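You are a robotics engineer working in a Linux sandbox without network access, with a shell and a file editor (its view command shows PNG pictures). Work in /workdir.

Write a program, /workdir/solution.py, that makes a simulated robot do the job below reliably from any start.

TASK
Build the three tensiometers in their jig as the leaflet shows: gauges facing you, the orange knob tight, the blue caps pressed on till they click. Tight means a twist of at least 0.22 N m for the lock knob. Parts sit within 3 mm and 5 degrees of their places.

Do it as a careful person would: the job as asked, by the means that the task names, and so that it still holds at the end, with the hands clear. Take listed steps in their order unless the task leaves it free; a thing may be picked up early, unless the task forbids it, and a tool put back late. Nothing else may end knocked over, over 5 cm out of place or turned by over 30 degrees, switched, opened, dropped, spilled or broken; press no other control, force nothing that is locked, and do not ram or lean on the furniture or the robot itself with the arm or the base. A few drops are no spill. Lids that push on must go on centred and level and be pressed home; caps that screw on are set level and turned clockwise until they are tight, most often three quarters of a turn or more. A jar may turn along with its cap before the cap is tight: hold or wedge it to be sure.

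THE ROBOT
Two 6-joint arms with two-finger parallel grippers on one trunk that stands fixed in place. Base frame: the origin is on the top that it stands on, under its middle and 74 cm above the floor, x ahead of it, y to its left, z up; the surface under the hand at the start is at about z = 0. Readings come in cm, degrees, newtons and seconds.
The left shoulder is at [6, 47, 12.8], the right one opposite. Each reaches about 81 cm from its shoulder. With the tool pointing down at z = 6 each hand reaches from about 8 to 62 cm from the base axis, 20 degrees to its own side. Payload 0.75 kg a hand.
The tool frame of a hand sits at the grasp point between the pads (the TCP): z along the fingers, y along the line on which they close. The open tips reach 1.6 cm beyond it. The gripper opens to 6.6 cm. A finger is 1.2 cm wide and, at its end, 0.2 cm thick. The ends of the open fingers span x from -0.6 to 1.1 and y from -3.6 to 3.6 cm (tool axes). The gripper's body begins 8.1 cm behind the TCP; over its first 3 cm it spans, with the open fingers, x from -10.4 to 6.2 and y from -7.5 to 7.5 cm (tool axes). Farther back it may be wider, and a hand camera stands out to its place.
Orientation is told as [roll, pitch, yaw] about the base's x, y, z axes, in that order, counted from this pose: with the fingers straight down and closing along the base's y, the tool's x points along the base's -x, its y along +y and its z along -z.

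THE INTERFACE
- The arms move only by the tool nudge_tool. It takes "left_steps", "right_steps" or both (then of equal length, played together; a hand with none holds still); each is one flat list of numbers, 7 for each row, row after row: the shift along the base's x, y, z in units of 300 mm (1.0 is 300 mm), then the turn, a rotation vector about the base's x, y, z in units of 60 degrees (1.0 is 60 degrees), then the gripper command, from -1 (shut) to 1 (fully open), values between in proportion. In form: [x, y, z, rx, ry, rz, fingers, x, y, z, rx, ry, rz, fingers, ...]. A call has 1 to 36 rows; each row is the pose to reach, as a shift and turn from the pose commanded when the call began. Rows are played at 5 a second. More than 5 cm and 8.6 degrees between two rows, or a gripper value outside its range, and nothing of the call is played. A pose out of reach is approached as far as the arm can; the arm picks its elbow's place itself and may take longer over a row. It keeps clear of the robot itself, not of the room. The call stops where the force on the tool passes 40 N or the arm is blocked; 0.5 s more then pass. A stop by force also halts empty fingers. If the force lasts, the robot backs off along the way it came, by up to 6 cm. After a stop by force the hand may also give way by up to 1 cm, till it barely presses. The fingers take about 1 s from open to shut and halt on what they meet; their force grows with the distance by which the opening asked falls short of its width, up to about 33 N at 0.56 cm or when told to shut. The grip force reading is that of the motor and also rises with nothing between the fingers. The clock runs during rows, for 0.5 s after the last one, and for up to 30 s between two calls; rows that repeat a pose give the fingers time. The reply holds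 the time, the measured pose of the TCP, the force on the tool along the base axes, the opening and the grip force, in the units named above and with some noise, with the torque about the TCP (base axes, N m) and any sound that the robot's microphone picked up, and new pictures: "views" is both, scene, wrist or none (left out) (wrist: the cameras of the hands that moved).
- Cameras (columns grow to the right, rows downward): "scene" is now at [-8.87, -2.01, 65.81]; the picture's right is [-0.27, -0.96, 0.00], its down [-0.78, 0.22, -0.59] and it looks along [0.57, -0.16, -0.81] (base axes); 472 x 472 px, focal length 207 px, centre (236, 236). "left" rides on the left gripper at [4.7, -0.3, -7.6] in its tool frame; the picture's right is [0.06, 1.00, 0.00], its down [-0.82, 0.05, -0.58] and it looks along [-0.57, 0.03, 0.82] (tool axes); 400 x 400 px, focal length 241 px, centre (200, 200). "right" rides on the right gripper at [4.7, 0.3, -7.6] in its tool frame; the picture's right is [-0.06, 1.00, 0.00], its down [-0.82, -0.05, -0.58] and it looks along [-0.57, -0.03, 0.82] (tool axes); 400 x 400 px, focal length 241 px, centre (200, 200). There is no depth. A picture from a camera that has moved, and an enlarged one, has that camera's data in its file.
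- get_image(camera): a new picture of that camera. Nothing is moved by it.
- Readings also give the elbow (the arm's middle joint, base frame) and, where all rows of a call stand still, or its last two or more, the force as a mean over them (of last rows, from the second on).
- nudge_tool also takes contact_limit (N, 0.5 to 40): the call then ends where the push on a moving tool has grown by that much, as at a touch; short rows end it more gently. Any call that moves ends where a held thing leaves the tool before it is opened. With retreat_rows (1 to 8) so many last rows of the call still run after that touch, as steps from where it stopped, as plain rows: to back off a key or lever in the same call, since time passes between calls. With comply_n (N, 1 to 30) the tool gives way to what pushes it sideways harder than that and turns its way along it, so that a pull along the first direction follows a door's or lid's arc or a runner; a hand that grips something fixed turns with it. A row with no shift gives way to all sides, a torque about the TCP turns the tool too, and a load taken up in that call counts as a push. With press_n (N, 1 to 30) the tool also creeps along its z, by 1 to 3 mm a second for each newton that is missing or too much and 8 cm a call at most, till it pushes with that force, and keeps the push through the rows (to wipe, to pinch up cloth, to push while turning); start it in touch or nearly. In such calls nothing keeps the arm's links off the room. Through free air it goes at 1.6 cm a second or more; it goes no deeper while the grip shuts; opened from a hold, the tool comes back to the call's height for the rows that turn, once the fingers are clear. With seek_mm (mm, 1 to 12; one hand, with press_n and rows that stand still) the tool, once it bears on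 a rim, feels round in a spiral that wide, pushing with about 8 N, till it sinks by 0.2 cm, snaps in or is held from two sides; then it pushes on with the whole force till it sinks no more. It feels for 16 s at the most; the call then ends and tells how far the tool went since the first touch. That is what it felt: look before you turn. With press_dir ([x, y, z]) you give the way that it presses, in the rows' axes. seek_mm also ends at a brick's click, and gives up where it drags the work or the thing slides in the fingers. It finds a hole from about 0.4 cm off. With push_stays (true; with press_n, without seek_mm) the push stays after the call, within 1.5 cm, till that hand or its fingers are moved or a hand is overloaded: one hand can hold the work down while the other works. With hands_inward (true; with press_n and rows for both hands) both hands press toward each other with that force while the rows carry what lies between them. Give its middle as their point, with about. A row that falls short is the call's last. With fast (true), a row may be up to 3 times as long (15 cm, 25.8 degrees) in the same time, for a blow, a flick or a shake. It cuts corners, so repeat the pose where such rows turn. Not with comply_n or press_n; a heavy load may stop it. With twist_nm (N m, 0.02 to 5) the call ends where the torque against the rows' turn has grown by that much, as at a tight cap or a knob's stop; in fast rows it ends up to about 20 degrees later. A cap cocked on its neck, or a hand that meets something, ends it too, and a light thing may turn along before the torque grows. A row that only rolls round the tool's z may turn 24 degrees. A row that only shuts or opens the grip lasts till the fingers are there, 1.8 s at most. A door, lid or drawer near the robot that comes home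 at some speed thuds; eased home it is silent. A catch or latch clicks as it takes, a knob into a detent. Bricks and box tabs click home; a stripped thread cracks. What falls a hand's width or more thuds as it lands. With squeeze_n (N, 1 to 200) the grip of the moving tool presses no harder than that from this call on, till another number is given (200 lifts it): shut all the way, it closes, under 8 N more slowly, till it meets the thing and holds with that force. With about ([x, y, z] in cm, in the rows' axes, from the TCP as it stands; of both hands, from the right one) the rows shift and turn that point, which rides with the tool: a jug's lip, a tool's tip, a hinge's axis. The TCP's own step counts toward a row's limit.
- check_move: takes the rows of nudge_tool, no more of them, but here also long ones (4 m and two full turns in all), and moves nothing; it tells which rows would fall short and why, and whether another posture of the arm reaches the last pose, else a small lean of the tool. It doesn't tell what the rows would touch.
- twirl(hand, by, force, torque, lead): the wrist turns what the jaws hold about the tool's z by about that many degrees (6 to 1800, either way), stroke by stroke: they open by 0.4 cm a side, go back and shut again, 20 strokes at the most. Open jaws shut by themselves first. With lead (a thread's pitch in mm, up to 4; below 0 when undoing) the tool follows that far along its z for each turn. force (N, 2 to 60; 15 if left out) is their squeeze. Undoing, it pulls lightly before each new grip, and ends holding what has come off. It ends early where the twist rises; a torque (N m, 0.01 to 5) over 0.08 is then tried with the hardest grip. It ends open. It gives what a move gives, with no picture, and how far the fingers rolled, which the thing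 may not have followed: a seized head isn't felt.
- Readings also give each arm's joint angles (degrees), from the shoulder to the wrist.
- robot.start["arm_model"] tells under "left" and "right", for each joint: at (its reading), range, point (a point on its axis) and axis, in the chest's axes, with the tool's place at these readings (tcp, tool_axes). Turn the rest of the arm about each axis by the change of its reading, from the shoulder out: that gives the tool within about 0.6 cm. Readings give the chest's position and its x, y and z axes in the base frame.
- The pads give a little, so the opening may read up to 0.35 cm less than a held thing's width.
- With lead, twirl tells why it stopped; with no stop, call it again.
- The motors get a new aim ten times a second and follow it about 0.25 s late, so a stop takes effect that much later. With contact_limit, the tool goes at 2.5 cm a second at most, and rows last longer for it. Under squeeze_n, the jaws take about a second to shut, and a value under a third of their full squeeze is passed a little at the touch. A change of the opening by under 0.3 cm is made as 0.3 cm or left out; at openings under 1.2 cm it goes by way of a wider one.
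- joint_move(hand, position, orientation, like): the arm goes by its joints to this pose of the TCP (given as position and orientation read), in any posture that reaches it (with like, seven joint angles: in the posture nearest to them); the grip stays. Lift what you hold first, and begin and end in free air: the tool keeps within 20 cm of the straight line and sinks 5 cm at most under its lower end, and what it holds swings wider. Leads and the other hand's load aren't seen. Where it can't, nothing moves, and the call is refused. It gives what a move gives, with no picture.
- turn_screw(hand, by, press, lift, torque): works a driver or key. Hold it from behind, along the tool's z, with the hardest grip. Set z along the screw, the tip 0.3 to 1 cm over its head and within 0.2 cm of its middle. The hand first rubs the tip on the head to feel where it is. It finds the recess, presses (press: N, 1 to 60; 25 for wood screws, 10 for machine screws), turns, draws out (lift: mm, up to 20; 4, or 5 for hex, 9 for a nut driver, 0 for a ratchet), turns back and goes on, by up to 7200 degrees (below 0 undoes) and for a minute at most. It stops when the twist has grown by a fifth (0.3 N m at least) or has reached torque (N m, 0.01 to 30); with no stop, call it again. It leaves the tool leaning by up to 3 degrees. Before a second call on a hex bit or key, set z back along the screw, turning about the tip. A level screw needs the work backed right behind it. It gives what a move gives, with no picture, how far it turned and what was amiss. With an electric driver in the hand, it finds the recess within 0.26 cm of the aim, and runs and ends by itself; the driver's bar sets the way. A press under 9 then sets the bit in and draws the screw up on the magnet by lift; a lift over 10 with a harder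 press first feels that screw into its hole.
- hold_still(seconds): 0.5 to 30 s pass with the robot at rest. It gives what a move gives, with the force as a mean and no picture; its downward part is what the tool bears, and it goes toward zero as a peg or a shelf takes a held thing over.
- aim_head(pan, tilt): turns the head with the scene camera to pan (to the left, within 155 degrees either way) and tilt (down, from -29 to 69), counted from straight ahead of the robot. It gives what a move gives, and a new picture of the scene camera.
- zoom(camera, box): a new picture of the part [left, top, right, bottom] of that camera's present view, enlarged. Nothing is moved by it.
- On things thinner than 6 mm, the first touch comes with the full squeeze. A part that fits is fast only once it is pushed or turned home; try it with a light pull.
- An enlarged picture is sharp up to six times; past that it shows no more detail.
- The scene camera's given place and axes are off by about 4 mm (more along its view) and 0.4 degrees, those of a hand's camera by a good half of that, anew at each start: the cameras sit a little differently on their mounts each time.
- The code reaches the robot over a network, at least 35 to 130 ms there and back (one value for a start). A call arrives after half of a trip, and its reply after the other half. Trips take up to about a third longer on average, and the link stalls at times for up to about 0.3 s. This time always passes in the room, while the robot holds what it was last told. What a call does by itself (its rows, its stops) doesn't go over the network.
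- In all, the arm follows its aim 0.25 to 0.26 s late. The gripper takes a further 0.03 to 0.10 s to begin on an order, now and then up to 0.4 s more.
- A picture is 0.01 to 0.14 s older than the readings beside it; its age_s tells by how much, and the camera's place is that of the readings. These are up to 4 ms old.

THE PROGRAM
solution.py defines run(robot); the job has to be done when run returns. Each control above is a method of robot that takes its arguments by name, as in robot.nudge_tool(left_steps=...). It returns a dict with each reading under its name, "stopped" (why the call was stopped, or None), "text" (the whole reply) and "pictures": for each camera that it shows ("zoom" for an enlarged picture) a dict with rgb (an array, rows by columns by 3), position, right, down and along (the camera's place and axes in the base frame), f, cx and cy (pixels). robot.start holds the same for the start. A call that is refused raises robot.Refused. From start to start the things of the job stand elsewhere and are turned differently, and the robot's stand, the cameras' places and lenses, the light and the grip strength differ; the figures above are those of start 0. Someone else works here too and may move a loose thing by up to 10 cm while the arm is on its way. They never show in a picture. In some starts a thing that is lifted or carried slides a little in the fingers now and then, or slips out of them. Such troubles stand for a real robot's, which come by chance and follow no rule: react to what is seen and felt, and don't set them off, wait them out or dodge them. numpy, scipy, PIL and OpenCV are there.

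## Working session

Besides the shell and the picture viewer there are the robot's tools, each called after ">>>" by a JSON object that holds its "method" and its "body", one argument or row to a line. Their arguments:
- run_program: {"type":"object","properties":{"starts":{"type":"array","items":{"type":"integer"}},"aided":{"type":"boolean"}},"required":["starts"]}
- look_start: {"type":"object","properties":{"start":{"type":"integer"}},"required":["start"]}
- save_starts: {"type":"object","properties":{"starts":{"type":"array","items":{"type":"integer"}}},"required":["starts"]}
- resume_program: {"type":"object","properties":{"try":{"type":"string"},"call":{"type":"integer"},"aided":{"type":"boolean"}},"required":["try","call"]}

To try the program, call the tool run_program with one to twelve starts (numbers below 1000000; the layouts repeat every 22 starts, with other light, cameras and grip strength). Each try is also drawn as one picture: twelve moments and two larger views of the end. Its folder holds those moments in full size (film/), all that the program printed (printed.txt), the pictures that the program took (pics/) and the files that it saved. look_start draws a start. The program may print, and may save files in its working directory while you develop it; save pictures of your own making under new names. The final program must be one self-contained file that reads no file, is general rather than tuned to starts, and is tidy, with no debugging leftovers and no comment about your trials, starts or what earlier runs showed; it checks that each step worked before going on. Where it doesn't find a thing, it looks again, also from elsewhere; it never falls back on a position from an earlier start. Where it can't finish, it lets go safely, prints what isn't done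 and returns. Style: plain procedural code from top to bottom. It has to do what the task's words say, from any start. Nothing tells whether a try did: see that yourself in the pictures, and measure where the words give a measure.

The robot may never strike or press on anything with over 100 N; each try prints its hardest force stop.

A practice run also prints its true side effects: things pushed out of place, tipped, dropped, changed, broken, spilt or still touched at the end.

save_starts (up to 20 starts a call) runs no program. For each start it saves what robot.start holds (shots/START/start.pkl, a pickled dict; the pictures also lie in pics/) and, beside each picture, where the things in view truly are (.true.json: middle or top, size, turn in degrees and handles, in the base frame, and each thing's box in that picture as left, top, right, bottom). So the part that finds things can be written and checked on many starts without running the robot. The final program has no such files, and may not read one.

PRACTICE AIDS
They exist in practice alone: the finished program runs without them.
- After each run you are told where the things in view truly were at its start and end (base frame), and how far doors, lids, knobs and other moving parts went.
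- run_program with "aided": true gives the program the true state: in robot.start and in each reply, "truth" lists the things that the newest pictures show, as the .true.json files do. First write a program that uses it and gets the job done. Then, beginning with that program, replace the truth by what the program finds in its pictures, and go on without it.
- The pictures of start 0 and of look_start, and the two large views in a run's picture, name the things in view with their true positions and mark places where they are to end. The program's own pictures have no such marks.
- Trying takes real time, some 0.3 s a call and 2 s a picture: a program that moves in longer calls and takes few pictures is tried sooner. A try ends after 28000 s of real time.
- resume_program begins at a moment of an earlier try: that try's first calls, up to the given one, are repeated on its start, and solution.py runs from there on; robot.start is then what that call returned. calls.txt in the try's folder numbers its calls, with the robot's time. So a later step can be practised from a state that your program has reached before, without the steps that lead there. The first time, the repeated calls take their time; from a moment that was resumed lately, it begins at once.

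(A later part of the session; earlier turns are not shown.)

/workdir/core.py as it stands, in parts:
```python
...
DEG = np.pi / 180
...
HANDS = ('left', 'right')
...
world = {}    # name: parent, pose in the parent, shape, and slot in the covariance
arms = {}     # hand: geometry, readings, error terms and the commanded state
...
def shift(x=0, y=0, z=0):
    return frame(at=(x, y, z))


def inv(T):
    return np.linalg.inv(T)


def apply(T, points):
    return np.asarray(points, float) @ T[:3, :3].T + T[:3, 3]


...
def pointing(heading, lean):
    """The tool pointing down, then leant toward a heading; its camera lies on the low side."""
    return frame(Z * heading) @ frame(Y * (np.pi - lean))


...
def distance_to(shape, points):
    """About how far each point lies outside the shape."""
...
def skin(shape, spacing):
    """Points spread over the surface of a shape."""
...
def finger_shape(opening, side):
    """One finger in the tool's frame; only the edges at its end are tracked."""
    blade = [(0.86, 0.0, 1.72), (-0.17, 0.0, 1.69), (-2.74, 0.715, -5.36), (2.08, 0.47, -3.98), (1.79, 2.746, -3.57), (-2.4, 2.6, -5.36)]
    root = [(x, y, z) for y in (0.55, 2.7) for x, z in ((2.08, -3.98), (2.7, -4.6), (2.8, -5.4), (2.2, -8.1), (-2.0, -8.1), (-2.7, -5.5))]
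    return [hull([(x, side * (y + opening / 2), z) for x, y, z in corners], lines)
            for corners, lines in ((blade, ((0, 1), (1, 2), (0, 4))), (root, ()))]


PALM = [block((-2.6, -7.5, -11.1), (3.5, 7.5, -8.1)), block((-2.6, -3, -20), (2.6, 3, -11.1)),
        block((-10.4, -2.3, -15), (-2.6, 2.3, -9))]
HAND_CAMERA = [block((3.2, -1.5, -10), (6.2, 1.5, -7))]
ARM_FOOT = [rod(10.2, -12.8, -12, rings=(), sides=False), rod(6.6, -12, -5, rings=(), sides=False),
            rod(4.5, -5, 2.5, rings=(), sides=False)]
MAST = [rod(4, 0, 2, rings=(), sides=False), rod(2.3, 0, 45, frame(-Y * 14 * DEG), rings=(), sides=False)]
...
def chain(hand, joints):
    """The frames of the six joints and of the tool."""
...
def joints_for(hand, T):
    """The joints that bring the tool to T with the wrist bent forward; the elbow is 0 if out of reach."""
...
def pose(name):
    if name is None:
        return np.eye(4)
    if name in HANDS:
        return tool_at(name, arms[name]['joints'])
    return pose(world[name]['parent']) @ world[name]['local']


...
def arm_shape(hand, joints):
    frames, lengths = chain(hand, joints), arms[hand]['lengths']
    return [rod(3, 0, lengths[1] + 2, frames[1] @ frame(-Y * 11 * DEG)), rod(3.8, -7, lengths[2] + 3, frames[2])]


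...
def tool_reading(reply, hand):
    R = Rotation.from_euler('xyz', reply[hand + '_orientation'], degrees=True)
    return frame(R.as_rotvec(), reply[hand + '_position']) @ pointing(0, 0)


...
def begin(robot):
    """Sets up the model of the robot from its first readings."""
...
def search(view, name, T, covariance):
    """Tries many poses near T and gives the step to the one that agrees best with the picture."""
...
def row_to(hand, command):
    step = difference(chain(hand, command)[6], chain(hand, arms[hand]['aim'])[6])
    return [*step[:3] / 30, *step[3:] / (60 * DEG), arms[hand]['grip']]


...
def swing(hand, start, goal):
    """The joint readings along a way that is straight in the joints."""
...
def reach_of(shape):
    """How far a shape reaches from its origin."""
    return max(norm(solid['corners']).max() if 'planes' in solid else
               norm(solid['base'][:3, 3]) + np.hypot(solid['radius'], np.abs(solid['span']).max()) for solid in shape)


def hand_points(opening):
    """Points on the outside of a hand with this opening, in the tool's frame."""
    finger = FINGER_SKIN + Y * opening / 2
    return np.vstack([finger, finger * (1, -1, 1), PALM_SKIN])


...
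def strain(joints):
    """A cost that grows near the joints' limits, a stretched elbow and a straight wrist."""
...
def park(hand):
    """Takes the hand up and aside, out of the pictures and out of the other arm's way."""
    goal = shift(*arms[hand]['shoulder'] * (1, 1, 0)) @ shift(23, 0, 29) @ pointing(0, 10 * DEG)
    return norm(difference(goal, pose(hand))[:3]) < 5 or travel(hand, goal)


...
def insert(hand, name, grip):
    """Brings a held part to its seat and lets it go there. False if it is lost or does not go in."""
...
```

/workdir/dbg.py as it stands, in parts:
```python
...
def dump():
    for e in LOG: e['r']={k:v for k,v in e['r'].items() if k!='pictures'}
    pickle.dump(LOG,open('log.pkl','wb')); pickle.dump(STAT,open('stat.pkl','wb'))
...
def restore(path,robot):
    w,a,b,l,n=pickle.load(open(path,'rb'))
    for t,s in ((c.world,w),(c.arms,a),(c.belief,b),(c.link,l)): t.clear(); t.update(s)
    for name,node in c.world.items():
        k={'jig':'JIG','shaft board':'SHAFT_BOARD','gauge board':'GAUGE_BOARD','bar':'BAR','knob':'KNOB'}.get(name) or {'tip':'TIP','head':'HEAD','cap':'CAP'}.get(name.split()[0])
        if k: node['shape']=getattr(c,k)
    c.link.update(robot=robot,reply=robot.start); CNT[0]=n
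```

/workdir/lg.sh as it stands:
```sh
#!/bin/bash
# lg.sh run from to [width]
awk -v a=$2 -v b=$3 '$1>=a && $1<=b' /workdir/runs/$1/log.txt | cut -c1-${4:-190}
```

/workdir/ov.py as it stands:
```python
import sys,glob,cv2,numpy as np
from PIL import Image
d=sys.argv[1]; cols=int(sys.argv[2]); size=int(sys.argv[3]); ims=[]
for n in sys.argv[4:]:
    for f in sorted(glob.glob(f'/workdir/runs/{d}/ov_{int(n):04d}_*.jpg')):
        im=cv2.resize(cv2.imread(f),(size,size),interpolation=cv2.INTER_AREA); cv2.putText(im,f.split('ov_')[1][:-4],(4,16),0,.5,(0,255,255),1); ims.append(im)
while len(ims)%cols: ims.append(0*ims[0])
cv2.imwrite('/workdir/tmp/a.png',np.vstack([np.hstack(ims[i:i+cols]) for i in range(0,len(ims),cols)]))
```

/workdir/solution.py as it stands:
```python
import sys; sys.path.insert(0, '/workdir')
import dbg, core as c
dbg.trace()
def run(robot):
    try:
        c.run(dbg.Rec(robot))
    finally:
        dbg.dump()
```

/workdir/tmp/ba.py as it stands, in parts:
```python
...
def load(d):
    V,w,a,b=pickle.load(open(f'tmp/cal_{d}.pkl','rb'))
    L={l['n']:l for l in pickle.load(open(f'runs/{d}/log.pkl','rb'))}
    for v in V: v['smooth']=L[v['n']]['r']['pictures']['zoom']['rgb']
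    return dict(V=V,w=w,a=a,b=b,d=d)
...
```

```bash
cd /workdir && for s in 3 6; do echo == $s; tail -12 runs/020_start$s/log.txt | cut -c1-200; done; echo == 8;  grep -A100 "CHECKPOINT knob" runs/020_start8/log.txt | grep -v "move\|fingers" | cut -c1-200 | head -22; echo == 4;  grep -A100 "CHECKPOINT head 2" runs/020_start4/log.txt | grep -v "fingers" | cut -c1-200 | head -32
```

```text
== 3
516   move r  miss [-0.02 -0.01  0.14] 0.2deg push None F [-0.2, 0.3, -3.5]  gap 3.88
517 fingers right 0 2.81 33.30
518 STOPPED stopped in row 6 (right hand): the torque grew by the amount asked; the commanded pose is now the measured one
518   text: stopped in row 6 (right hand): the torque grew by the amount asked; the commanded pose is now the measured one
519 fingers right 3.90 3.88 0.00
520 fingers right 3.90 3.88 0.10
521   move r  miss [-0.15 -0.15 -0.28] 0.6deg push None F [-0.9, -0.4, -4.0]  gap 3.88
522 look right jig + 0.59,1.00 d0.05 | knob + 0.55,0.94 d0.07 truth-est [ 0.38  0.04 -0.16] tilt 0/0.5 yaw -125.0/-1.8
523 look scene jig + 0.77,0.89 d0.03 | knob + 0.77,0.82 d0.10 truth-est [ 0.38  0.01 -0.1 ] tilt 0/0.6 yaw -125.0/-2.0
523 CHECK ['right', 'knob'] True
523 TIGHTEN [] False
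524 travel right True t 1003.90 q [ -1. -19.  96.   2.  93.  -6.] miss [-0.47  0.08 -0.02]
== 6
525 fingers right 3.90 3.87 0.00
526 look right jig + 0.75,1.00 d0.03 | bar + 0.95,0.87 d0.01 | knob + 0.61,0.67 d0.02 truth-est [ 0.67  0.47 -0.03] tilt 0/0.3 yaw 141.0/0.4
527   move r  miss [-0.06 -0.04 -0.14] 1.4deg push None F [-2.6, -2.8, -0.6]  gap 3.87
528 fingers right 0 2.87 32.50
530 fingers right 3.90 3.95 0.10
531 fingers right 3.90 3.95 0.00
532   move r  miss [-0.17 -0.15 -0.16] 0.7deg push None F [-1.6, 0.6, -3.2]  gap 3.95
533 look right jig + 0.78,0.94 d0.03 | knob + 0.58,0.86 d0.07 truth-est [ 0.66  0.48 -0.09] tilt 0/0.4 yaw 141.0/1.5
534 look scene jig + 0.78,0.89 d0.01 | knob + 0.72,0.89 d0.07 truth-est [ 0.67  0.46 -0.05] tilt 0/0.4 yaw 141.0/1.4
534 CHECK ['right', 'knob'] True
534 TIGHTEN [] False
535 travel right True t 961.60 q [  1. -19.  96.  -1.  90.   1.] miss [-0.41 -0.01 -0.09]
== 8
276 CHECKPOINT knob 276
276 PLAN knob right (head -29 lean -0 z 2.4) (head 60 lean 0 z 14.1)
278 travel right True t 438.50 q [-27. -25. 145.  -3.  59.   1.] miss [ 0.12 -0.18  0.1 ]
279 look right knob + 0.48,0.78 d0.09 truth-est [ 0.46 -0.26 -0.  ] tilt 0/0.0 yaw -167.0/-14.2
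280   text: right hand out of reach, approached as far as the arm can: row 3 (row 3: the arm would meet the robot's body; short by 0.6 cm and 4.0 degrees)
280 TAKE ['right', 'knob'] False
281 travel right True t 443.30 q [  1. -18.  95.  -3.  93.  -0.] miss [-0.29 -0.09 -0.14]
284 LOCATE ['knob'] True
284 PLAN knob right (head -29 lean -0 z 2.4) (head 60 lean 0 z 14.1)
286   text: right hand out of reach, approached as far as the arm can: row 13 (row 13: the arm would meet the robot's body; short by 1.1 cm and 0.0 degrees)
286 travel right False t 449.00 q [-26. -27. 144.  -4.  62.   2.] miss [-0.06  0.08  1.03]
286 TAKE ['right', 'knob'] False
287 travel right True t 452.20 q [  2. -18.  95.  -3.  93.   1.] miss [-0.15  0.24 -0.06]
290 LOCATE ['knob'] True
290 PLAN knob right (head -29 lean -0 z 2.4) (head 60 lean 0 z 14.1)
292   text: right hand out of reach, approached as far as the arm can: row 13 (row 13: the arm would meet the robot's body; short by 0.9 cm and 0.0 degrees)
292 travel right False t 458.10 q [-27. -26. 144.  -3.  61.   1.] miss [-0.06 -0.1   0.72]
292 TAKE ['right', 'knob'] False
293 travel right True t 461.30 q [  2. -19.  96.  -4.  93.   1.] miss [-0.45  0.23 -0.09]
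296 LOCATE ['knob'] True
296 PLAN knob right (head -29 lean -0 z 2.4) (head 60 lean 0 z 14.1)
298   text: right hand out of reach, approached as far as the arm can: row 13 (row 13: the arm would meet the robot's body; short by 1.5 cm and 0.0 degrees)
== 4
592 CHECKPOINT head 2 592
592 PLAN head 2 right (head 17 lean 15 z 5.9) (head -1 lean 15 z 20.9)
594 travel right True t 1066.70 q [-36.  18.  98.  15.  53. -58.] miss [ 0.1  -0.1   0.03]
595 look right gauge board + 0.97,0.89 d0.09 | head 2 + 0.85,0.75 d0.04 truth-est [0.09 0.09 0.12] tilt 0/0.1 yaw -73.0/16.9
596   move r  miss [0.16 0.13 0.14] 0.2deg push None F [0.7, -0.1, 2.1]  gap 4.76
597 look right gauge board + 0.98,0.91 d0.01 | head 2 + 0.80,0.74 d0.01 truth-est [0.09 0.08 0.12] tilt 0/0.0 yaw -73.0/16.9
598   move r  miss [ 0.07  0.17 -0.05] 0.2deg push None F [1.1, 0.3, 2.2]  gap 4.76
599   move r  miss [-0.06  0.05 -0.06] 0.6deg push None F [-3.7, 3.5, -0.4]  gap 4.76
601   move r  miss [-0.13  0.05 -0.1 ] 0.3deg push 0.00 F [0.8, -0.6, -4.0] h -11.55 gap 2.86
601 TAKE ['right', 'head 2'] True
602 travel right True t 1079.20 q [26. -5. 92. -4. 78. 27.] miss [ 0.05 -0.17 -0.15]
603 look right jig NO 0.90,0.25 d0.05 | green shaft ? | head 2 + 0.72,0.40 d0.10 truth-est [-0.29  0.43  0.03] tilt 0/0.5 yaw -89.0/0.3
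604 look scene jig + 0.85,0.71 d0.01 | green shaft NO 0.23,0.67 d0.04 | head 2 + 0.81,0.73 d0.11 truth-est [-0.29  0.4   0.04] tilt 0/0.5 yaw -89.0/0.3
605   move r  miss [-0.04  0.06  0.06] 0.4deg push None F [3.9, 0.6, 1.4] h 2.56 gap 2.86
606 look right jig ? | green shaft ? | head 2 + 0.54,0.53 d0.00 truth-est [-0.23  0.41  0.11] tilt 0/0.2 yaw -90.0/-0.2
607   move r  miss [0.03 0.03 0.05] 0.1deg push None F [3.7, 1.2, 2.2] h 1.95 gap 2.86
607 LINE_UP ['right', 'head 2'] True
608   move r  miss [-0.09  0.07 -0.04] 0.4deg push 0.00 F [2.5, 1.8, 1.7] h 1.56 gap 2.86
609   move r  miss [0.16 0.04 0.35] 0.8deg push 0.00 F [3.2, 2.9, 5.9] h 1.56 gap 2.86
610   move r  miss [0.15 0.04 0.31] 0.7deg push 2.50 F [-0.9, -0.5, 10.7] h 1.52 gap 2.86
611   move r  miss [0.13 0.   0.31] 0.5deg push 5.00 F [-3.1, -1.5, 11.2] h 1.48 gap 2.86
612 LOWER ['right', 'head 2'] 1.48
613   move r  miss [-0.11  0.02 -0.23] 0.5deg push 0.00 F [1.1, -0.2, -3.7] h 2.37 gap 2.86
614 travel right True t 1092.00 q [27. -5. 93. -5. 77. 29.] miss [-0.01  0.01 -0.27]
615 look right jig + 0.94,0.43 d0.03 | green shaft ? | head 2 + 0.70,0.37 d0.04 truth-est [-0.24  0.34  0.12] tilt 1/0.9 yaw -90.0/-0.8
616 look scene jig + 0.86,0.71 d0.02 | green shaft NO 0.28,0.69 d0.06 | head 2 + 0.79,0.74 d0.10 truth-est [-0.24  0.34  0.11] tilt 1/1.0 yaw -90.0/-0.8
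617   move r  miss [-0.05 -0.    0.02] 0.2deg push None F [4.0, 2.8, 2.1] h 2.52 gap 2.86
618 look right jig ? | green shaft ? | head 2 + 0.55,0.53 d0.01 truth-est [-0.23  0.39  0.07] tilt 0/0.2 yaw -90.0/-0.4
619   move r  miss [ 0.04 -0.06  0.08] 0.3deg push None F [-0.5, 0.5, 1.4] h 1.98 gap 2.86
620   move r  miss [ 0.03 -0.06  0.06] 0.3deg push None F [0.8, -0.1, 0.9] h 1.96 gap 2.86
621   move r  miss [ 0.01 -0.   -0.02] 0.3deg push None F [0.2, -0.5, 2.5] h 1.88 gap 2.86
621 LINE_UP ['right', 'head 2'] True
```

```bash
cd /workdir && grep -H "False" runs/020_start*/log.txt | grep -v "start8\|green shaft" | cut -c10-110 | head -20; for s in 3 6; do echo == $s; grep -A400 "FIT knob" runs/020_start$s/log.txt | grep "look right\|STOP" | cut -c1-170 | tail -14; done
```

```text
start3/log.txt:523 TIGHTEN [] False
start4/log.txt:676 INSERT ['right', 'head 2'] False
start4/log.txt:676 FIT head 2 False [ 0.02 -0.04  2.37 -0.08 -0.18 -0.47] t 1157.10
start6/log.txt:534 TIGHTEN [] False
== 3
455 STOPPED stopped in row 12 (right hand): the torque grew by the amount asked; the commanded pose is now the measured one
457 look right jig + 0.63,1.00 d0.03 | bar + 0.88,0.82 d0.05 | knob + 0.56,0.94 d0.04 truth-est [ 0.36  0.01 -0.08] tilt 0/0.2 yaw -122.0/0.3
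461 STOPPED stopped in row 12 (right hand): the torque grew by the amount asked; the commanded pose is now the measured one
463 look right jig + 0.64,0.93 d0.02 | bar + 0.90,0.67 d0.03 | knob + 0.59,0.89 d0.03 truth-est [ 0.36  0.01 -0.08] tilt 0/0.4 yaw -122.0/7.7
469 STOPPED stopped in row 12 (right hand): the torque grew by the amount asked; the commanded pose is now the measured one
471 look right jig + 0.62,1.00 d0.02 | bar + 0.92,0.75 d0.03 | knob + 0.57,0.97 d0.04 truth-est [ 0.36  0.01 -0.11] tilt 0/0.2 yaw -123.0/-3.4
481 STOPPED stopped in row 6 (right hand): the torque grew by the amount asked; the commanded pose is now the measured one
483 look right jig + 0.61,1.00 d0.02 | bar + 0.90,0.82 d0.04 | knob + 0.57,0.92 d0.04 truth-est [ 0.36  0.01 -0.08] tilt 0/0.4 yaw -124.0/-6.7
493 STOPPED stopped in row 5 (right hand): the torque grew by the amount asked; the commanded pose is now the measured one
495 look right jig + 0.68,1.00 d0.05 | bar + 0.92,0.75 d0.03 | knob + 0.55,1.00 d0.04 truth-est [ 0.37  0.01 -0.1 ] tilt 0/0.2 yaw -124.0/-3.4
506 STOPPED stopped in row 7 (right hand): the torque grew by the amount asked; the commanded pose is now the measured one
508 look right jig + 0.67,1.00 d0.02 | bar + 0.92,0.79 d0.03 | knob + 0.63,0.94 d0.04 truth-est [ 0.36  0.02 -0.12] tilt 0/0.3 yaw -125.0/-1.8
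518 STOPPED stopped in row 6 (right hand): the torque grew by the amount asked; the commanded pose is now the measured one
522 look right jig + 0.59,1.00 d0.05 | knob + 0.55,0.94 d0.07 truth-est [ 0.38  0.04 -0.16] tilt 0/0.5 yaw -125.0/-1.8
== 6
475 look right jig + 0.76,1.00 d0.04 | bar + 0.95,0.60 d0.05 | knob + 0.60,0.81 d0.06 truth-est [ 0.65  0.47 -0.05] tilt 0/0.1 yaw 146.0/-1.0
483 STOPPED stopped in row 5 (right hand): the torque grew by the amount asked; the commanded pose is now the measured one
485 look right jig + 0.77,1.00 d0.03 | bar + 0.95,0.47 d0.03 | knob + 0.57,0.78 d0.03 truth-est [ 0.65  0.47 -0.05] tilt 0/0.2 yaw 145.0/-1.4
491 look right jig + 0.81,1.00 d0.05 | bar + 0.94,0.50 d0.02 | knob + 0.61,0.78 d0.04 truth-est [ 0.66  0.47 -0.04] tilt 0/0.2 yaw 144.0/-4.1
494 STOPPED stopped in row 6 (right hand): the torque grew by the amount asked; the commanded pose is now the measured one
496 look right jig + 0.78,1.00 d0.02 | bar + 0.94,0.50 d0.02 | knob + 0.58,0.83 d0.05 truth-est [ 0.66  0.48 -0.06] tilt 0/0.2 yaw 144.0/-0.2
504 STOPPED stopped in row 6 (right hand): the torque grew by the amount asked; the commanded pose is now the measured one
506 look right jig + 0.78,1.00 d0.03 | bar + 0.96,0.50 d0.01 | knob + 0.59,0.78 d0.03 truth-est [ 0.67  0.48 -0.05] tilt 0/0.3 yaw 143.0/-1.6
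511 look right jig + 0.80,1.00 d0.03 | bar + 0.93,0.54 d0.03 | knob + 0.58,0.78 d0.02 truth-est [ 0.66  0.47 -0.04] tilt 0/0.1 yaw 143.0/-5.8
515 STOPPED stopped in row 6 (right hand): the torque grew by the amount asked; the commanded pose is now the measured one
517 look right jig + 0.77,1.00 d0.02 | bar + 0.96,0.79 d0.01 | knob + 0.57,0.75 d0.03 truth-est [ 0.66  0.47 -0.02] tilt 0/0.2 yaw 143.0/-3.5
524 STOPPED stopped in row 8 (right hand): the torque grew by the amount asked; the commanded pose is now the measured one
526 look right jig + 0.75,1.00 d0.03 | bar + 0.95,0.87 d0.01 | knob + 0.61,0.67 d0.02 truth-est [ 0.67  0.47 -0.03] tilt 0/0.3 yaw 141.0/0.4
533 look right jig + 0.78,0.94 d0.03 | knob + 0.58,0.86 d0.07 truth-est [ 0.66  0.48 -0.09] tilt 0/0.4 yaw 141.0/1.5
```

```bash
cd /workdir && grep "green shaft" runs/020_start4/log.txt | cut -c1-250 | tail -22 | head -14; python3 ov.py 020_start4 3 520 603 604 606 $(grep -B3 "FIT bar" runs/020_start4/log.txt | grep look | cut -d' ' -f1)  $(grep -B3 "FIT head 1" runs/020_start4/log.txt | grep "look scene" | cut -d' ' -f1)
```

```text
216 look scene jig + 0.82,0.96 d0.02 | green shaft ? truth-est [0.56 0.41 0.03] tilt 2/1.0 yaw 136.0/-44.1
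216 CHECK ['right', 'green shaft'] True
216 FIT green shaft True [  0.29  -0.01   0.06  -0.83   0.67 -43.56] t 336.40
229 look scene jig + 0.86,0.86 d0.03 | tip 0 + 0.82,0.45 d0.02 | green shaft + 0.91,1.00 d0.12 | tip 1 NO 0.85,0.23 d0.02 | red shaft + 0.87,0.88 d0.04 | tip 2 + 0.73,0.56 d0.05 | yellow shaft + 0.87,0.91 d0.01 | bar + 0.95,0.78 d0.04 truth-est [0.59
261 look scene jig + 0.84,0.86 d0.04 | tip 0 + 0.76,0.52 d0.01 | green shaft NO 0.22,0.81 d0.06 | tip 1 NO 0.88,0.30 d0.03 | red shaft NO 0.31,0.80 d0.04 | tip 2 + 0.73,0.60 d0.03 | yellow shaft + 0.90,0.91 d0.01 | bar + 0.94,0.75 d0.05 truth-est [ 0
287 look scene jig + 0.84,0.85 d0.03 | tip 0 + 0.72,0.43 d0.02 | green shaft NO 0.33,0.86 d0.10 | tip 1 NO 0.88,0.22 d0.03 | red shaft NO 0.26,0.76 d0.03 | tip 2 + 0.78,0.52 d0.02 | yellow shaft + 0.91,0.94 d0.00 | bar + 0.94,0.78 d0.05 truth-est [0.
319 look scene jig + 0.85,0.86 d0.02 | tip 0 + 0.79,0.67 d0.02 | green shaft NO 0.21,0.80 d0.04 | tip 1 NO 0.86,0.30 d0.01 | red shaft + 0.85,1.00 d0.06 | tip 2 + 0.70,0.56 d0.02 | yellow shaft + 0.88,0.93 d0.02 | bar + 0.93,0.72 d0.06 truth-est [0.6
603 look right jig NO 0.90,0.25 d0.05 | green shaft ? | head 2 + 0.72,0.40 d0.10 truth-est [-0.29  0.43  0.03] tilt 0/0.5 yaw -89.0/0.3
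604 look scene jig + 0.85,0.71 d0.01 | green shaft NO 0.23,0.67 d0.04 | head 2 + 0.81,0.73 d0.11 truth-est [-0.29  0.4   0.04] tilt 0/0.5 yaw -89.0/0.3
606 look right jig ? | green shaft ? | head 2 + 0.54,0.53 d0.00 truth-est [-0.23  0.41  0.11] tilt 0/0.2 yaw -90.0/-0.2
615 look right jig + 0.94,0.43 d0.03 | green shaft ? | head 2 + 0.70,0.37 d0.04 truth-est [-0.24  0.34  0.12] tilt 1/0.9 yaw -90.0/-0.8
616 look scene jig + 0.86,0.71 d0.02 | green shaft NO 0.28,0.69 d0.06 | head 2 + 0.79,0.74 d0.10 truth-est [-0.24  0.34  0.11] tilt 1/1.0 yaw -90.0/-0.8
618 look right jig ? | green shaft ? | head 2 + 0.55,0.53 d0.01 truth-est [-0.23  0.39  0.07] tilt 0/0.2 yaw -90.0/-0.4
629 look right jig + 0.95,0.60 d0.02 | green shaft ? | head 2 + 0.72,0.33 d0.01 truth-est [-0.26  0.4   0.07] tilt 0/0.5 yaw -90.0/-0.9
```

```bash
cd /workdir && grep "FIT tip 2" runs/020_start4/log.txt; ./lg.sh 020_start4 184 262 | grep -v "fingers" | cut -c1-175 | awk 'NR<34 || NR>44' | head -75
```

```text
129 FIT tip 2 True [   0.05    0.04   -0.05    0.11   -0.02 -105.38] t 207.90
184 look scene jig + 0.83,0.98 d0.02 | yellow shaft + 0.93,1.00 d0.06 truth-est [0.61 0.32 0.06] tilt 0/0.5 yaw 138.0/-44.2
184 CHECK ['right', 'yellow shaft'] True
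184 FIT yellow shaft True [ -0.01   0.03   0.01   0.26  -0.4  -43.66] t 288.30
184 CHECKPOINT green shaft 184
184 PLAN green shaft right (head 23 lean 45 z 6.9) (head -1 lean 45 z 11.9)
186 travel right True t 295.20 q [ 72.  45.  54. -40.  53.  67.] miss [-0.17 -0.06  0.23]
187 look right shaft board ? | green shaft + 0.93,1.00 d0.06 truth-est [0.28 0.33 0.06] tilt 0/0.3 yaw 158.0/-22.2
188   move r  miss [0.22 0.01 0.17] 0.3deg push None F [0.3, 1.3, 2.3]  gap 4.05
189 look right shaft board + 0.99,0.80 d0.08 | green shaft + 0.91,1.00 d0.06 truth-est [0.32 0.36 0.06] tilt 0/0.1 yaw 158.0/-22.6
190   move r  miss [0.09 0.1  0.02] 0.3deg push None F [0.1, -0.4, 2.3]  gap 4.05
191   move r  miss [-0.04 -0.02 -0.01] 0.3deg push None F [1.6, 3.1, -0.9]  gap 4.05
193   move r  miss [-0.12  0.01 -0.4 ] 0.5deg push 0.00 F [0.8, 1.0, -3.6] h -1.87 gap 2.04
193 TAKE ['right', 'green shaft'] True
194 travel right True t 310.30 q [ 41. -16. 129. -45.  38.  71.] miss [ 0.01 -0.05 -0.15]
195 look right jig + 0.87,1.00 d0.05 | tip 2 + 0.74,0.92 d0.01 | green shaft + 0.91,0.98 d0.06 truth-est [ 0.75  0.39 -0.02] tilt 0/0.7 yaw 136.0/-43.6
196 look scene jig + 0.84,0.97 d0.02 | tip 2 + 0.85,1.00 d0.01 | green shaft + 0.94,0.73 d0.10 truth-est [0.75 0.38 0.  ] tilt 0/0.5 yaw 136.0/-43.4
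197   move r  miss [-0.09  0.13 -0.04] 0.4deg push None F [-0.1, -0.2, 3.4] h 2.36 gap 2.04
198 look right jig + 0.97,0.89 d0.02 | tip 2 + 0.84,0.98 d0.02 | green shaft + 0.98,1.00 d0.05 truth-est [0.74 0.34 0.03] tilt 0/0.3 yaw 136.0/-43.6
199   move r  miss [-0.03 -0.12 -0.09] 0.2deg push None F [1.2, -0.2, 2.0] h 1.71 gap 2.04
200   move r  miss [-0.08 -0.1  -0.16] 0.3deg push None F [-2.2, -2.1, -2.3] h 1.64 gap 2.04
201   move r  miss [0.02 0.03 0.11] 0.2deg push None F [0.4, -0.5, -3.2] h 1.91 gap 2.04
201 LINE_UP ['right', 'green shaft'] True
202   move r  miss [0.01 0.19 0.01] 0.3deg push 0.00 F [0.1, 0.1, 2.1] h 1.57 gap 2.04
203   move r  miss [0.18 0.13 0.16] 0.4deg push 0.00 F [-1.8, 0.6, 3.1] h 1.38 gap 2.04
204   move r  miss [0.32 0.08 0.28] 0.7deg push 0.00 F [-1.4, -0.7, 7.7] h 1.31 gap 2.04
205   move r  miss [ 0.07 -0.04  0.01] 0.3deg push 2.50 F [1.2, 3.1, 0.6] h 0.97 gap 2.04
206   move r  miss [ 0.05 -0.05  0.06] 0.3deg push 0.50 F [-0.7, 1.3, 2.3] h 0.43 gap 2.04
207   move r  miss [0.13 0.11 0.19] 0.3deg push 0.00 F [-0.4, 0.2, 4.2] h 0.02 gap 2.04
208   move r  miss [0.33 0.1  0.56] 0.8deg push 0.00 F [-3.9, -1.6, 10.4] h -0.02 gap 2.04
209   move r  miss [0.36 0.07 0.57] 0.8deg push 2.50 F [-1.9, -0.6, 10.6] h -0.05 gap 2.04
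210   move r  miss [0.41 0.07 0.56] 0.8deg push 5.83 F [-3.2, -2.0, 12.5] h -0.09 gap 2.04
211   move r  miss [0.47 0.1  0.61] 1.1deg push 10.00 F [-2.7, -2.1, 16.4] h -0.09 gap 2.04
212 LOWER ['right', 'green shaft'] -0.09
221 look right bar + 0.98,0.70 d0.05 truth-est [0.59 0.25 0.01] tilt 0/0.0 yaw -88.0/2.0
222   move r  miss [ 0.13 -0.04 -0.  ] 0.2deg push None F [0.6, 0.2, 2.3]  gap 5.85
223   move r  miss [-0.2   0.03 -0.07] 0.3deg push None F [0.5, -0.8, 2.1]  gap 5.85
224   move r  miss [ 0.01  0.01 -0.  ] 0.2deg push None F [-3.0, -3.2, 0.9]  gap 5.85
226   move r  miss [-0.02 -0.24 -0.12] 0.5deg push 0.00 F [-0.3, 0.9, -5.2] h -8.14 gap 3.94
226 TAKE ['right', 'bar'] True
227 travel right True t 358.70 q [ 34.  10.  80.   2.  89. -54.] miss [ 0.07 -0.18  0.02]
228 look right bar + 0.97,0.67 d0.12 truth-est [0.61 0.31 0.09] tilt 1/0.4 yaw -90.0/-0.8
229 look scene jig + 0.86,0.86 d0.03 | tip 0 + 0.82,0.45 d0.02 | green shaft + 0.91,1.00 d0.12 | tip 1 NO 0.85,0.23 d0.02 | red shaft + 0.87,0.88 d0.04 | tip 2 + 0.73,0.56 d0.
230   move r  miss [ 0.06  0.06 -0.03] 0.1deg push None F [5.8, 2.2, -0.8] h 8.47 gap 3.94
231 look right bar + 0.96,0.67 d0.01 truth-est [0.64 0.36 0.04] tilt 0/0.0 yaw -90.0/-0.4
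232   move r  miss [-0.01 -0.02 -0.05] 0.2deg push None F [5.2, 4.1, -0.1] h 7.85 gap 3.94
232 LINE_UP ['right', 'bar'] True
233   move r  miss [-0.03 -0.04 -0.09] 0.5deg push 0.00 F [1.1, 0.5, 2.1] h 7.41 gap 3.94
234   move r  miss [ 0.02 -0.02  0.23] 0.7deg push 0.00 F [0.3, 0.7, 3.4] h 7.29 gap 3.94
235   move r  miss [-0.01 -0.04  0.13] 0.6deg push 0.00 F [0.9, 0.0, 4.4] h 7.07 gap 3.94
236   move r  miss [0.06 0.   0.22] 0.6deg push 0.00 F [0.2, 0.3, 3.5] h 6.94 gap 3.94
237   move r  miss [0.09 0.06 0.19] 0.5deg push 0.00 F [0.4, 1.3, 4.8] h 6.77 gap 3.94
238   move r  miss [ 0.04 -0.01  0.02] 0.4deg push 0.00 F [0.9, 1.2, 5.1] h 6.45 gap 3.94
239   move r  miss [ 0.04 -0.01  0.11] 0.5deg push 0.00 F [1.5, 0.9, 4.9] h 6.20 gap 3.94
240   move r  miss [ 0.01 -0.03  0.17] 0.5deg push 0.00 F [0.9, 1.2, 4.2] h 6.02 gap 3.94
241   move r  miss [ 0.   -0.04  0.1 ] 0.6deg push 0.00 F [-0.4, 0.5, 5.3] h 5.77 gap 3.94
242   move r  miss [-0.03  0.13  0.21] 0.8deg push 0.00 F [0.9, 0.2, 4.3] h 5.63 gap 3.94
243   move r  miss [-0.07  0.05  0.08] 0.7deg push 0.00 F [0.9, 1.6, 3.1] h 5.37 gap 3.94
244   move r  miss [0.05 0.13 0.26] 0.7deg push 0.00 F [-2.4, -1.4, 1.4] h 5.28 gap 3.94
245   move r  miss [-0.14 -0.   -0.11] 0.4deg push 2.50 F [-0.8, -1.3, 1.8] h 4.82 gap 3.94
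246   move r  miss [0.05 0.13 0.07] 0.6deg push 0.50 F [0.8, 0.4, 2.6] h 4.54 gap 3.94
247   move r  miss [0.11 0.1  0.09] 0.8deg push 0.00 F [0.0, -0.2, 2.5] h 4.28 gap 3.94
248   move r  miss [0.02 0.08 0.06] 0.7deg push 0.00 F [-1.7, -0.2, 3.0] h 3.99 gap 3.94
249   move r  miss [0.04 0.13 0.28] 0.7deg push 0.00 F [0.5, -0.2, 3.3] h 3.92 gap 3.94
250   move r  miss [0.06 0.13 0.13] 0.7deg push 2.50 F [-0.3, 1.2, 3.9] h 3.70 gap 3.94
251   move r  miss [0.03 0.11 0.09] 0.7deg push 0.50 F [-1.5, -0.7, 0.6] h 3.44 gap 3.94
252   move r  miss [0.03 0.12 0.1 ] 0.7deg push 0.00 F [0.7, 1.4, 3.4] h 3.19 gap 3.94
253   move r  miss [-0.04  0.1   0.26] 0.7deg push 0.00 F [-0.3, 0.5, 3.1] h 3.10 gap 3.94
254   move r  miss [-0.03  0.09  0.33] 0.7deg push 2.50 F [0.5, 2.5, 11.2] h 3.08 gap 3.94
255   move r  miss [-0.04  0.09  0.34] 0.7deg push 5.83 F [0.4, 0.3, 10.7] h 3.07 gap 3.94
256   move r  miss [-0.04  0.1   0.35] 0.9deg push 8.00 F [1.9, 2.7, 14.0] h 3.07 gap 3.94
257 LOWER ['right', 'bar'] 3.07
258   move r  miss [-0.08 -0.15 -0.17] 0.1deg push 0.00 F [1.2, -0.4, -4.6] h 8.43 gap 3.94
259 travel right True t 401.70 q [ 35.  10.  81.   1.  88. -54.] miss [-0.13 -0.17 -0.05]
260 look right bar + 0.96,0.72 d0.06 truth-est [ 0.68  0.37 -0.02] tilt 2/1.8 yaw -90.0/-0.7
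261 look scene jig + 0.84,0.86 d0.04 | tip 0 + 0.76,0.52 d0.01 | green shaft NO 0.22,0.81 d0.06 | tip 1 NO 0.88,0.30 d0.03 | red shaft NO 0.31,0.80 d0.04 | tip 2 + 0.73,0.60 d
```

View /workdir/tmp/a.png

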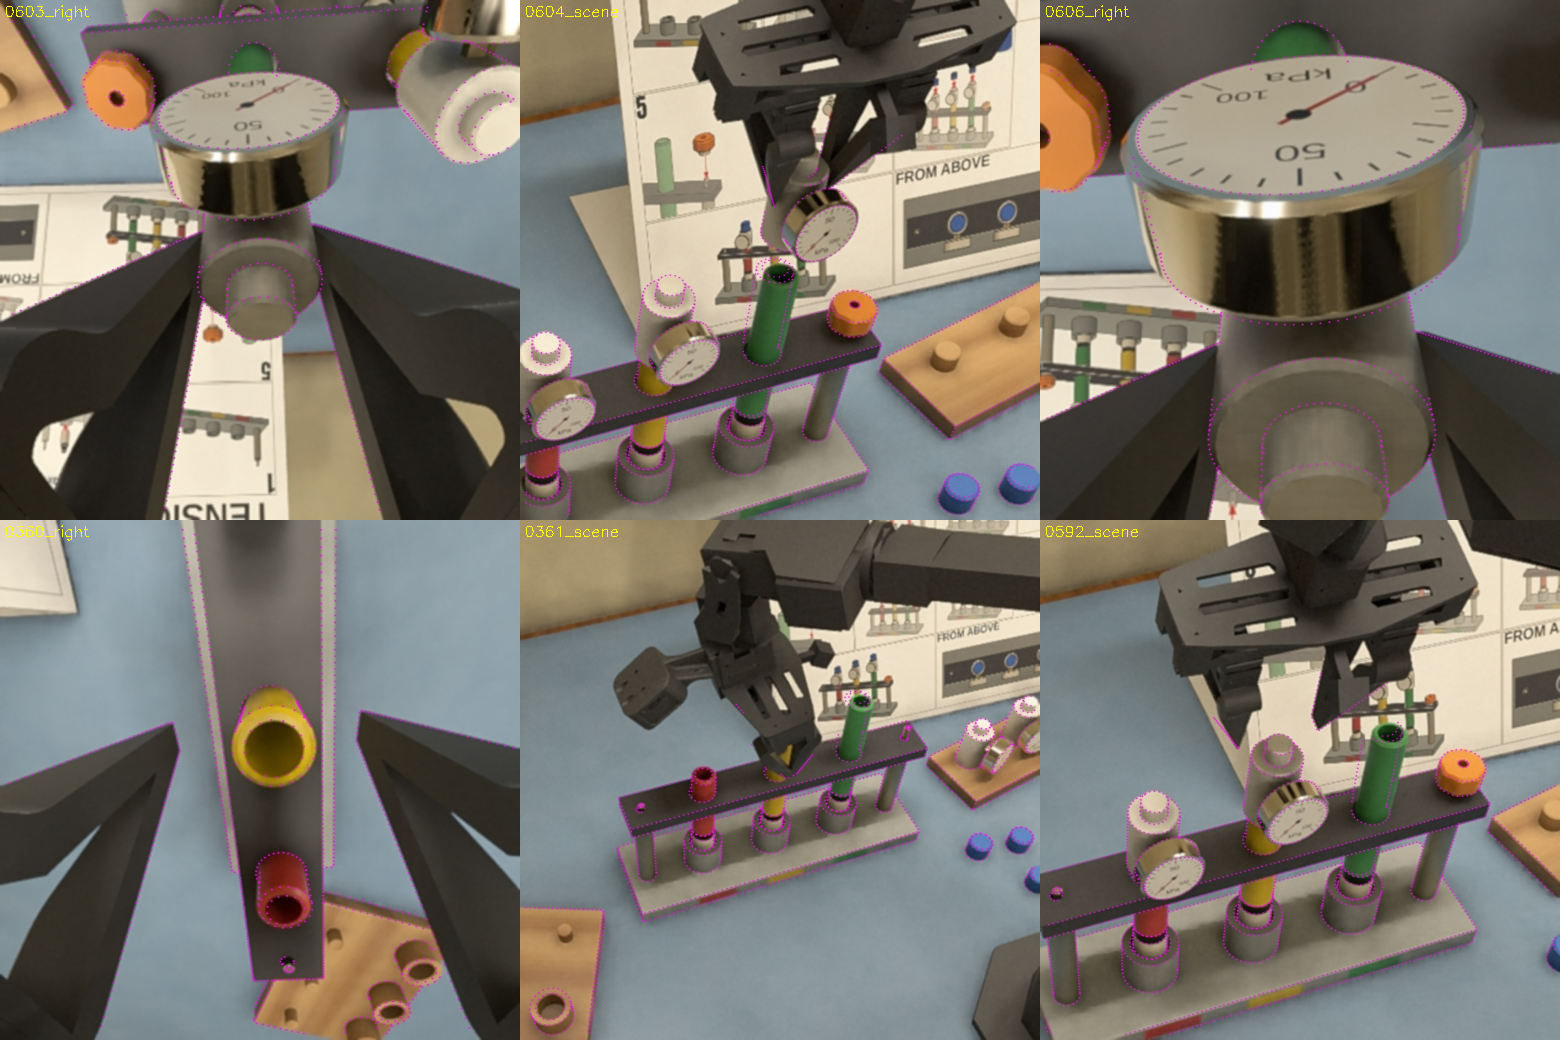

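```bash
cd /workdir && cat > tmp/sc.py <<'EOF'
import sys,pickle; sys.path.insert(0,'/workdir')
import dbg, core as c
from core import *
class R: start=None
dbg.restore('/workdir/runs/020_start8/cp_knob.pkl',R)
hand='right'
print(arms[hand]['lengths'],arms[hand]['shoulder'])
L=pickle.load(open('/workdir/runs/020_start8/log.pkl','rb'))
for e in L:
    if e['n'] in (278,280,286,292):
        T=tool_reading(e['r'],hand); q=joints_for(hand,T)
        fr=chain(hand,q)
        print(e['n'],(q*57.3).round(0),T[:3,3].round(1),'wrist',fr[4][:3,3].round(1),'elbow',fr[2][:3,3].round(1))
        for nm,sh in (('fingers',finger_shape(4.7,1)+finger_shape(4.7,-1)),('palm',PALM[:1]),('body',PALM[1:2]),('motor',PALM[2:]),('cam',HAND_CAMERA)):
            P=apply(T,skin(sh,0.8))
            print('   ',nm,[round(float(distance_to([s],P-arms[hand]['shoulder']).min()),1) for s in ARM_FOOT],[round(float(distance_to([s],P).min()),1) for s in arm_shape(hand,q)])
EOF
python3 tmp/sc.py; grep -rn "check_move" runs/0*/solution.py | head -3
```

```text
(0, np.float64(30.593478063142804), np.float64(29.995994732630553), 0, np.float64(19.98315540649174), 0) [  6.02 -46.99  12.8 ]
278 [-27. -25. 145.  -3.  59.   1.] [ 17.4 -54.    5.5] wrist [ 17.7 -53.   25.4] elbow [ -5.3 -41.1  40.6]
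    fingers [3.7, 4.6, 6.1] [8.8, 7.4]
    palm [12.5, 6.5, 5.2] [7.3, 4.1]
    body [15.6, 9.6, 6.2] [8.4, -3.5]
    motor [14.7, 11.4, 11.3] [13.4, 1.8]
    cam [11.5, 4.6, 2.5] [4.6, 6.4]
280 [-27. -24. 146.  -4.  57.   8.] [ 17.4 -53.9   4.7] wrist [ 17.7 -52.8  24.7] elbow [ -5.  -41.5  40.8]
    fingers [3.2, 4.4, 6.1] [8.7, 7.4]
    palm [11.7, 5.8, 5.1] [7.1, 4.1]
    body [14.8, 8.9, 6.0] [8.1, -3.4]
    motor [14.1, 10.9, 11.2] [13.2, 1.6]
    cam [10.7, 3.8, 2.4] [4.4, 6.3]
286 [-26. -27. 144.  -4.  62.   2.] [ 17.2 -53.8   6.4] wrist [ 17.5 -52.6  26.4] elbow [ -6.5 -40.9  40.1]
    fingers [4.3, 4.9, 5.9] [8.5, 7.5]
    palm [13.3, 7.2, 5.0] [7.1, 4.1]
    body [16.5, 10.3, 6.2] [8.4, -3.5]
    motor [15.5, 11.7, 11.0] [13.2, 1.5]
    cam [12.5, 5.5, 2.2] [4.4, 6.5]
292 [-27. -26. 144.  -3.  61.   1.] [ 17.2 -54.    6.1] wrist [ 17.4 -52.9  26.1] elbow [ -6.  -40.7  40.2]
    fingers [4.1, 4.8, 6.0] [8.6, 7.5]
    palm [13.1, 6.9, 5.0] [7.1, 4.1]
    body [16.2, 10.0, 6.2] [8.4, -3.5]
    motor [15.2, 11.6, 11.1] [13.2, 1.6]
    cam [12.2, 5.2, 2.3] [4.4, 6.5]
runs/010_start0/solution.py:40:                out.append('%d %d: %s' % (y, z, robot.check_move(left_steps=[float(v) for v in rows])['text']))
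runs/010_start2/solution.py:40:                out.append('%d %d: %s' % (y, z, robot.check_move(left_steps=[float(v) for v in rows])['text']))
runs/010_start5/solution.py:40:                out.append('%d %d: %s' % (y, z, robot.check_move(left_steps=[float(v) for v in rows])['text']))
```

```bash
cd /workdir && cat > solution.py <<'EOF'
import sys, pickle; sys.path.insert(0, '/workdir')
import numpy as np
from core import *
def run(robot):
    begin(robot)
    for h in HANDS: park(h)
    hand='right'; rng=np.random.default_rng(1); out=[]
    pts=hand_points(4.5); things=[(world[n]['shape'],inv(pose(n)),reach_of(world[n]['shape'])) for n in ('right foot','mast')]
    while len(out)<700:
        if rng.random()<0.7:
            a=rng.uniform(-80,85)*DEG; r=rng.uniform(10,22); p=arms[hand]['shoulder']*(1,1,0)+(r*np.cos(a),r*np.sin(a),rng.uniform(2,9))
        else: p=np.array([rng.uniform(4,17),rng.uniform(-16,4),rng.uniform(2,9)])
        T=shift(*p)@pointing(rng.uniform(-np.pi,np.pi),rng.uniform(-30,45)*DEG)
        q=joints_for(hand,T)
        if not np.isfinite(strain(q)) or strain(q)>12: continue
        P=apply(T,pts)
        room=min(min(distance_to(s,apply(b,P)).min() for s,b,_ in things), distance_to(arm_shape(hand,q)[:1],P).min())
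        if not 0<room<5.5 or P[:,2].min()<0: continue
        path=swing(hand,arms[hand]['aim'],q)
        path=path[::-1][::1+len(path)//8][::-1]
        rows=[float(v) for c in path for v in row_to(hand,c)]
        try: text=robot.check_move(right_steps=rows)['text']
        except robot.Refused as e: text='REFUSED %s'%e
        out.append((T,q,len(path),text))
    pickle.dump(out,open('probe.pkl','wb'))
EOF
```

```text
(no output)
```

>>> {"method": "run_program", "body": {
  "starts": [8],
  "aided": true
}}

```text
start 8: the program ran to its end; ended at 67 s after 702 calls; force stops 0; side effects: none; picture: runs/021_start8/film.png
truly, at the start (base frame, cm): porous tip middle [15.9, 6.2, 4.9], turned -157.0 degrees; tensiometer shaft middle [26.1, 3.9, 5.4], turned -157.0 degrees; gauge head middle [36.2, -47.9, 4.4], turned -78.0 degrees; porous tip middle [18.4, 0.5, 4.9], turned -157.0 degrees; tensiometer shaft middle [28.5, -1.8, 6.4], turned -157.0 degrees; gauge head middle [36.0, -54.5, 4.4], turned -101.0 degrees; porous tip middle [20.8, -5.2, 4.9], turned -157.0 degrees; tensiometer shaft middle [23.6, 9.6, 7.4], turned -157.0 degrees; gauge head middle [35.8, -61.8, 4.4], turned -86.0 degrees; steady bar middle [23.0, -27.6, 0.6], turned -90.0 degrees; filler cap middle [21.8, -47.2, 0.9], turned 162.0 degrees; filler cap middle [26.9, -46.6, 0.9], turned 171.0 degrees; filler cap middle [28.6, -52.0, 0.9], turned -174.0 degrees; lock knob middle [17.4, -53.1, 1.1], turned -167.0 degrees; gauge board middle [35.8, -54.7, 1.5], turned -92.0 degrees; leaflet middle [60.0, -51.3, 13.3], turned -96.0 degrees
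truly, at the end (base frame, cm): porous tip middle [15.9, 6.2, 4.9], turned -157.0 degrees; tensiometer shaft middle [26.1, 3.9, 5.4], turned -157.0 degrees; gauge head middle [36.2, -47.9, 4.4], turned -78.0 degrees; porous tip middle [18.4, 0.5, 4.9], turned -157.0 degrees; tensiometer shaft middle [28.5, -1.8, 6.4], turned -157.0 degrees; gauge head middle [36.0, -54.5, 4.4], turned -101.0 degrees; porous tip middle [20.8, -5.2, 4.9], turned -157.0 degrees; tensiometer shaft middle [23.6, 9.6, 7.4], turned -157.0 degrees; gauge head middle [35.8, -61.8, 4.4], turned -86.0 degrees; steady bar middle [23.0, -27.6, 0.6], turned -90.0 degrees; filler cap middle [21.8, -47.2, 0.9], turned 162.0 degrees; filler cap middle [26.9, -46.6, 0.9], turned 171.0 degrees; filler cap middle [28.6, -52.0, 0.9], turned -174.0 degrees; lock knob middle [17.4, -53.1, 1.1], turned -167.0 degrees; gauge board middle [35.8, -54.7, 1.5], turned -92.0 degrees; leaflet middle [60.0, -51.3, 13.3], turned -96.0 degrees
```

```bash
cd /workdir; python3 - <<'EOF'
import pickle,re,collections
o=pickle.load(open('runs/021_start8/probe.pkl','rb'))
C=collections.Counter(re.sub(r'[\d.]+','N',t)[:170] for _,_,_,t in o)
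for k,v in C.most_common(8): print(v,repr(k))
print([ (n,t) for _,_,n,t in o if 'body' in t][:2])
EOF
```

```text
231 'every row is in reach'
191 "right hand would fall short: row N (row N: the arm would meet the robot's body; short by N cm and N degrees; no clear posture reaches the last pose from here; it does wit"
185 "right hand would fall short: row N (row N: the arm would meet the robot's body; short by N cm and N degrees; no clear posture reaches the last pose from here)"
62 "right hand would fall short: row N, N (row N: the arm would meet the robot's body; short by N cm and N degrees; no clear posture reaches the last pose from here)"
12 'right hand would fall short: row N, N (row N: joint N at its end (N is at the shoulder); short by N cm and N degrees; another posture of the arm reaches the last pose)'
8 'right hand would fall short: row N (row N: joint N at its end (N is at the shoulder); short by N cm and N degrees; another posture of the arm reaches the last pose)'
6 "right hand would fall short: row N (row N: the arm would meet the robot's body; short by N cm and N degrees; another posture of the arm reaches the last pose)"
2 'right hand would fall short: row N, N (row N: joint N at its end (N is at the shoulder); short by N cm and N degrees; no clear posture reaches the last pose from here)'
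[(7, "right hand would fall short: row 7 (row 7: the arm would meet the robot's body; short by 1.8 cm and 5.0 degrees; no clear posture reaches the last pose from here; it does with the tool turned by [10.0, 11.0, 0.0] degrees about the base axes)"), (5, "right hand would fall short: row 5 (row 5: the arm would meet the robot's body; short by 0.6 cm and 1.0 degrees; no clear posture reaches the last pose from here; it does with the tool turned by [-12.0, 9.0, 0.0] degrees about the base axes)")]
```

```bash
cd /workdir && cat > tmp/sc2.py <<'EOF'
import sys,pickle,re; sys.path.insert(0,'/workdir')
import dbg, core as c
from core import *
class R: start=None
dbg.restore('/workdir/runs/020_start8/cp_knob.pkl',R)
hand='right'
o=pickle.load(open('/workdir/runs/021_start8/probe.pkl','rb'))
H={'fing':finger_shape(6.6,1)+finger_shape(6.6,-1),'palm':PALM[:1],'body':PALM[1:2],'motor':PALM[2:],'cam':HAND_CAMERA}
S={k:skin(v,0.8) for k,v in H.items()}
names=['plate','drum','top','upper','mfoot','mast']
D=[];ok=[]
for T,q,n,t in o:
    if 'reach' in t and 'short' not in t: good=True
    elif re.search(r'short: row %d \(row %d: the arm would meet'%(n,n),t): good=False
    else: continue
    d=[]
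    for k in H:
        P=apply(T,S[k])
        d.append([distance_to([s],P-arms[hand]['shoulder']).min() for s in ARM_FOOT]+[distance_to(arm_shape(hand,q)[:1],P).min()]+[distance_to([s],P).min() for s in MAST])
    D.append(d); ok.append(good)
D=np.array(D); ok=np.array(ok); print(ok.sum(),(~ok).sum())
print('least clearance among allowed poses', names)
for i,k in enumerate(H): print(k,D[ok][:,i].min(0).round(1),np.percentile(D[ok][:,i],2,axis=0).round(1))
# greedy margins that exclude all refused poses
M=np.minimum(D[ok].min(0),4.0)
def cost(M):
    ex=(D<M).any((1,2)); return 6*(~ex&~ok).sum()+(ex&ok).sum(), (~ex&~ok).sum(), (ex&ok).sum()
for it in range(4):
    for i in range(5):
        for j in range(6):
            best=None
            for v in np.arange(0,7,.1):
                M2=M.copy(); M2[i,j]=v; cc=cost(M2)[0]+0.02*abs(v-2.5)
                if best is None or cc<best[0]: best=(cc,v)
            M[i,j]=best[1]
print(cost(M)); print(M)
for m in (2.5,3,3.5,4,4.5): print(m,cost(np.full((5,6),m)))
pickle.dump((D,ok),open('/workdir/tmp/sc.pkl','wb'))
EOF
python3 tmp/sc2.py
```

```text
231 382
least clearance among allowed poses ['plate', 'drum', 'top', 'upper', 'mfoot', 'mast']
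fing [2.4 3.7 2.6 4.8 3.1 5.2] [ 2.7  3.9  4.3  6.4 24.2 25.5]
palm [ 6.   2.9  1.1  3.2 11.1 10.8] [ 7.8  3.9  2.3  4.5 24.7 25.3]
body [ 9.4  5.3  1.7  3.7 14.8 13.1] [11.6  7.1  3.6  5.9 27.8 27.8]
motor [ 7.6  1.4  0.2  2.2 13.   6.4] [ 9.   3.3  1.   2.9 23.2 22.4]
cam [ 4.4  1.6  0.1  3.2 12.2 13.8] [ 7.   2.9  1.4  3.8 27.4 27.1]
(np.int64(155), np.int64(1), np.int64(149))
[[6.7 2.5 2.5 2.5 2.5 2.5]
 [2.5 2.5 2.5 5.2 2.5 2.5]
 [2.5 6.9 2.5 2.5 2.5 2.5]
 [6.9 1.3 0.1 2.2 2.5 2.5]
 [6.6 2.5 1.2 2.5 2.5 2.5]]
2.5 (np.int64(935), np.int64(150), np.int64(35))
3 (np.int64(643), np.int64(98), np.int64(55))
3.5 (np.int64(401), np.int64(54), np.int64(77))
4 (np.int64(270), np.int64(27), np.int64(108))
4.5 (np.int64(195), np.int64(7), np.int64(153))
```

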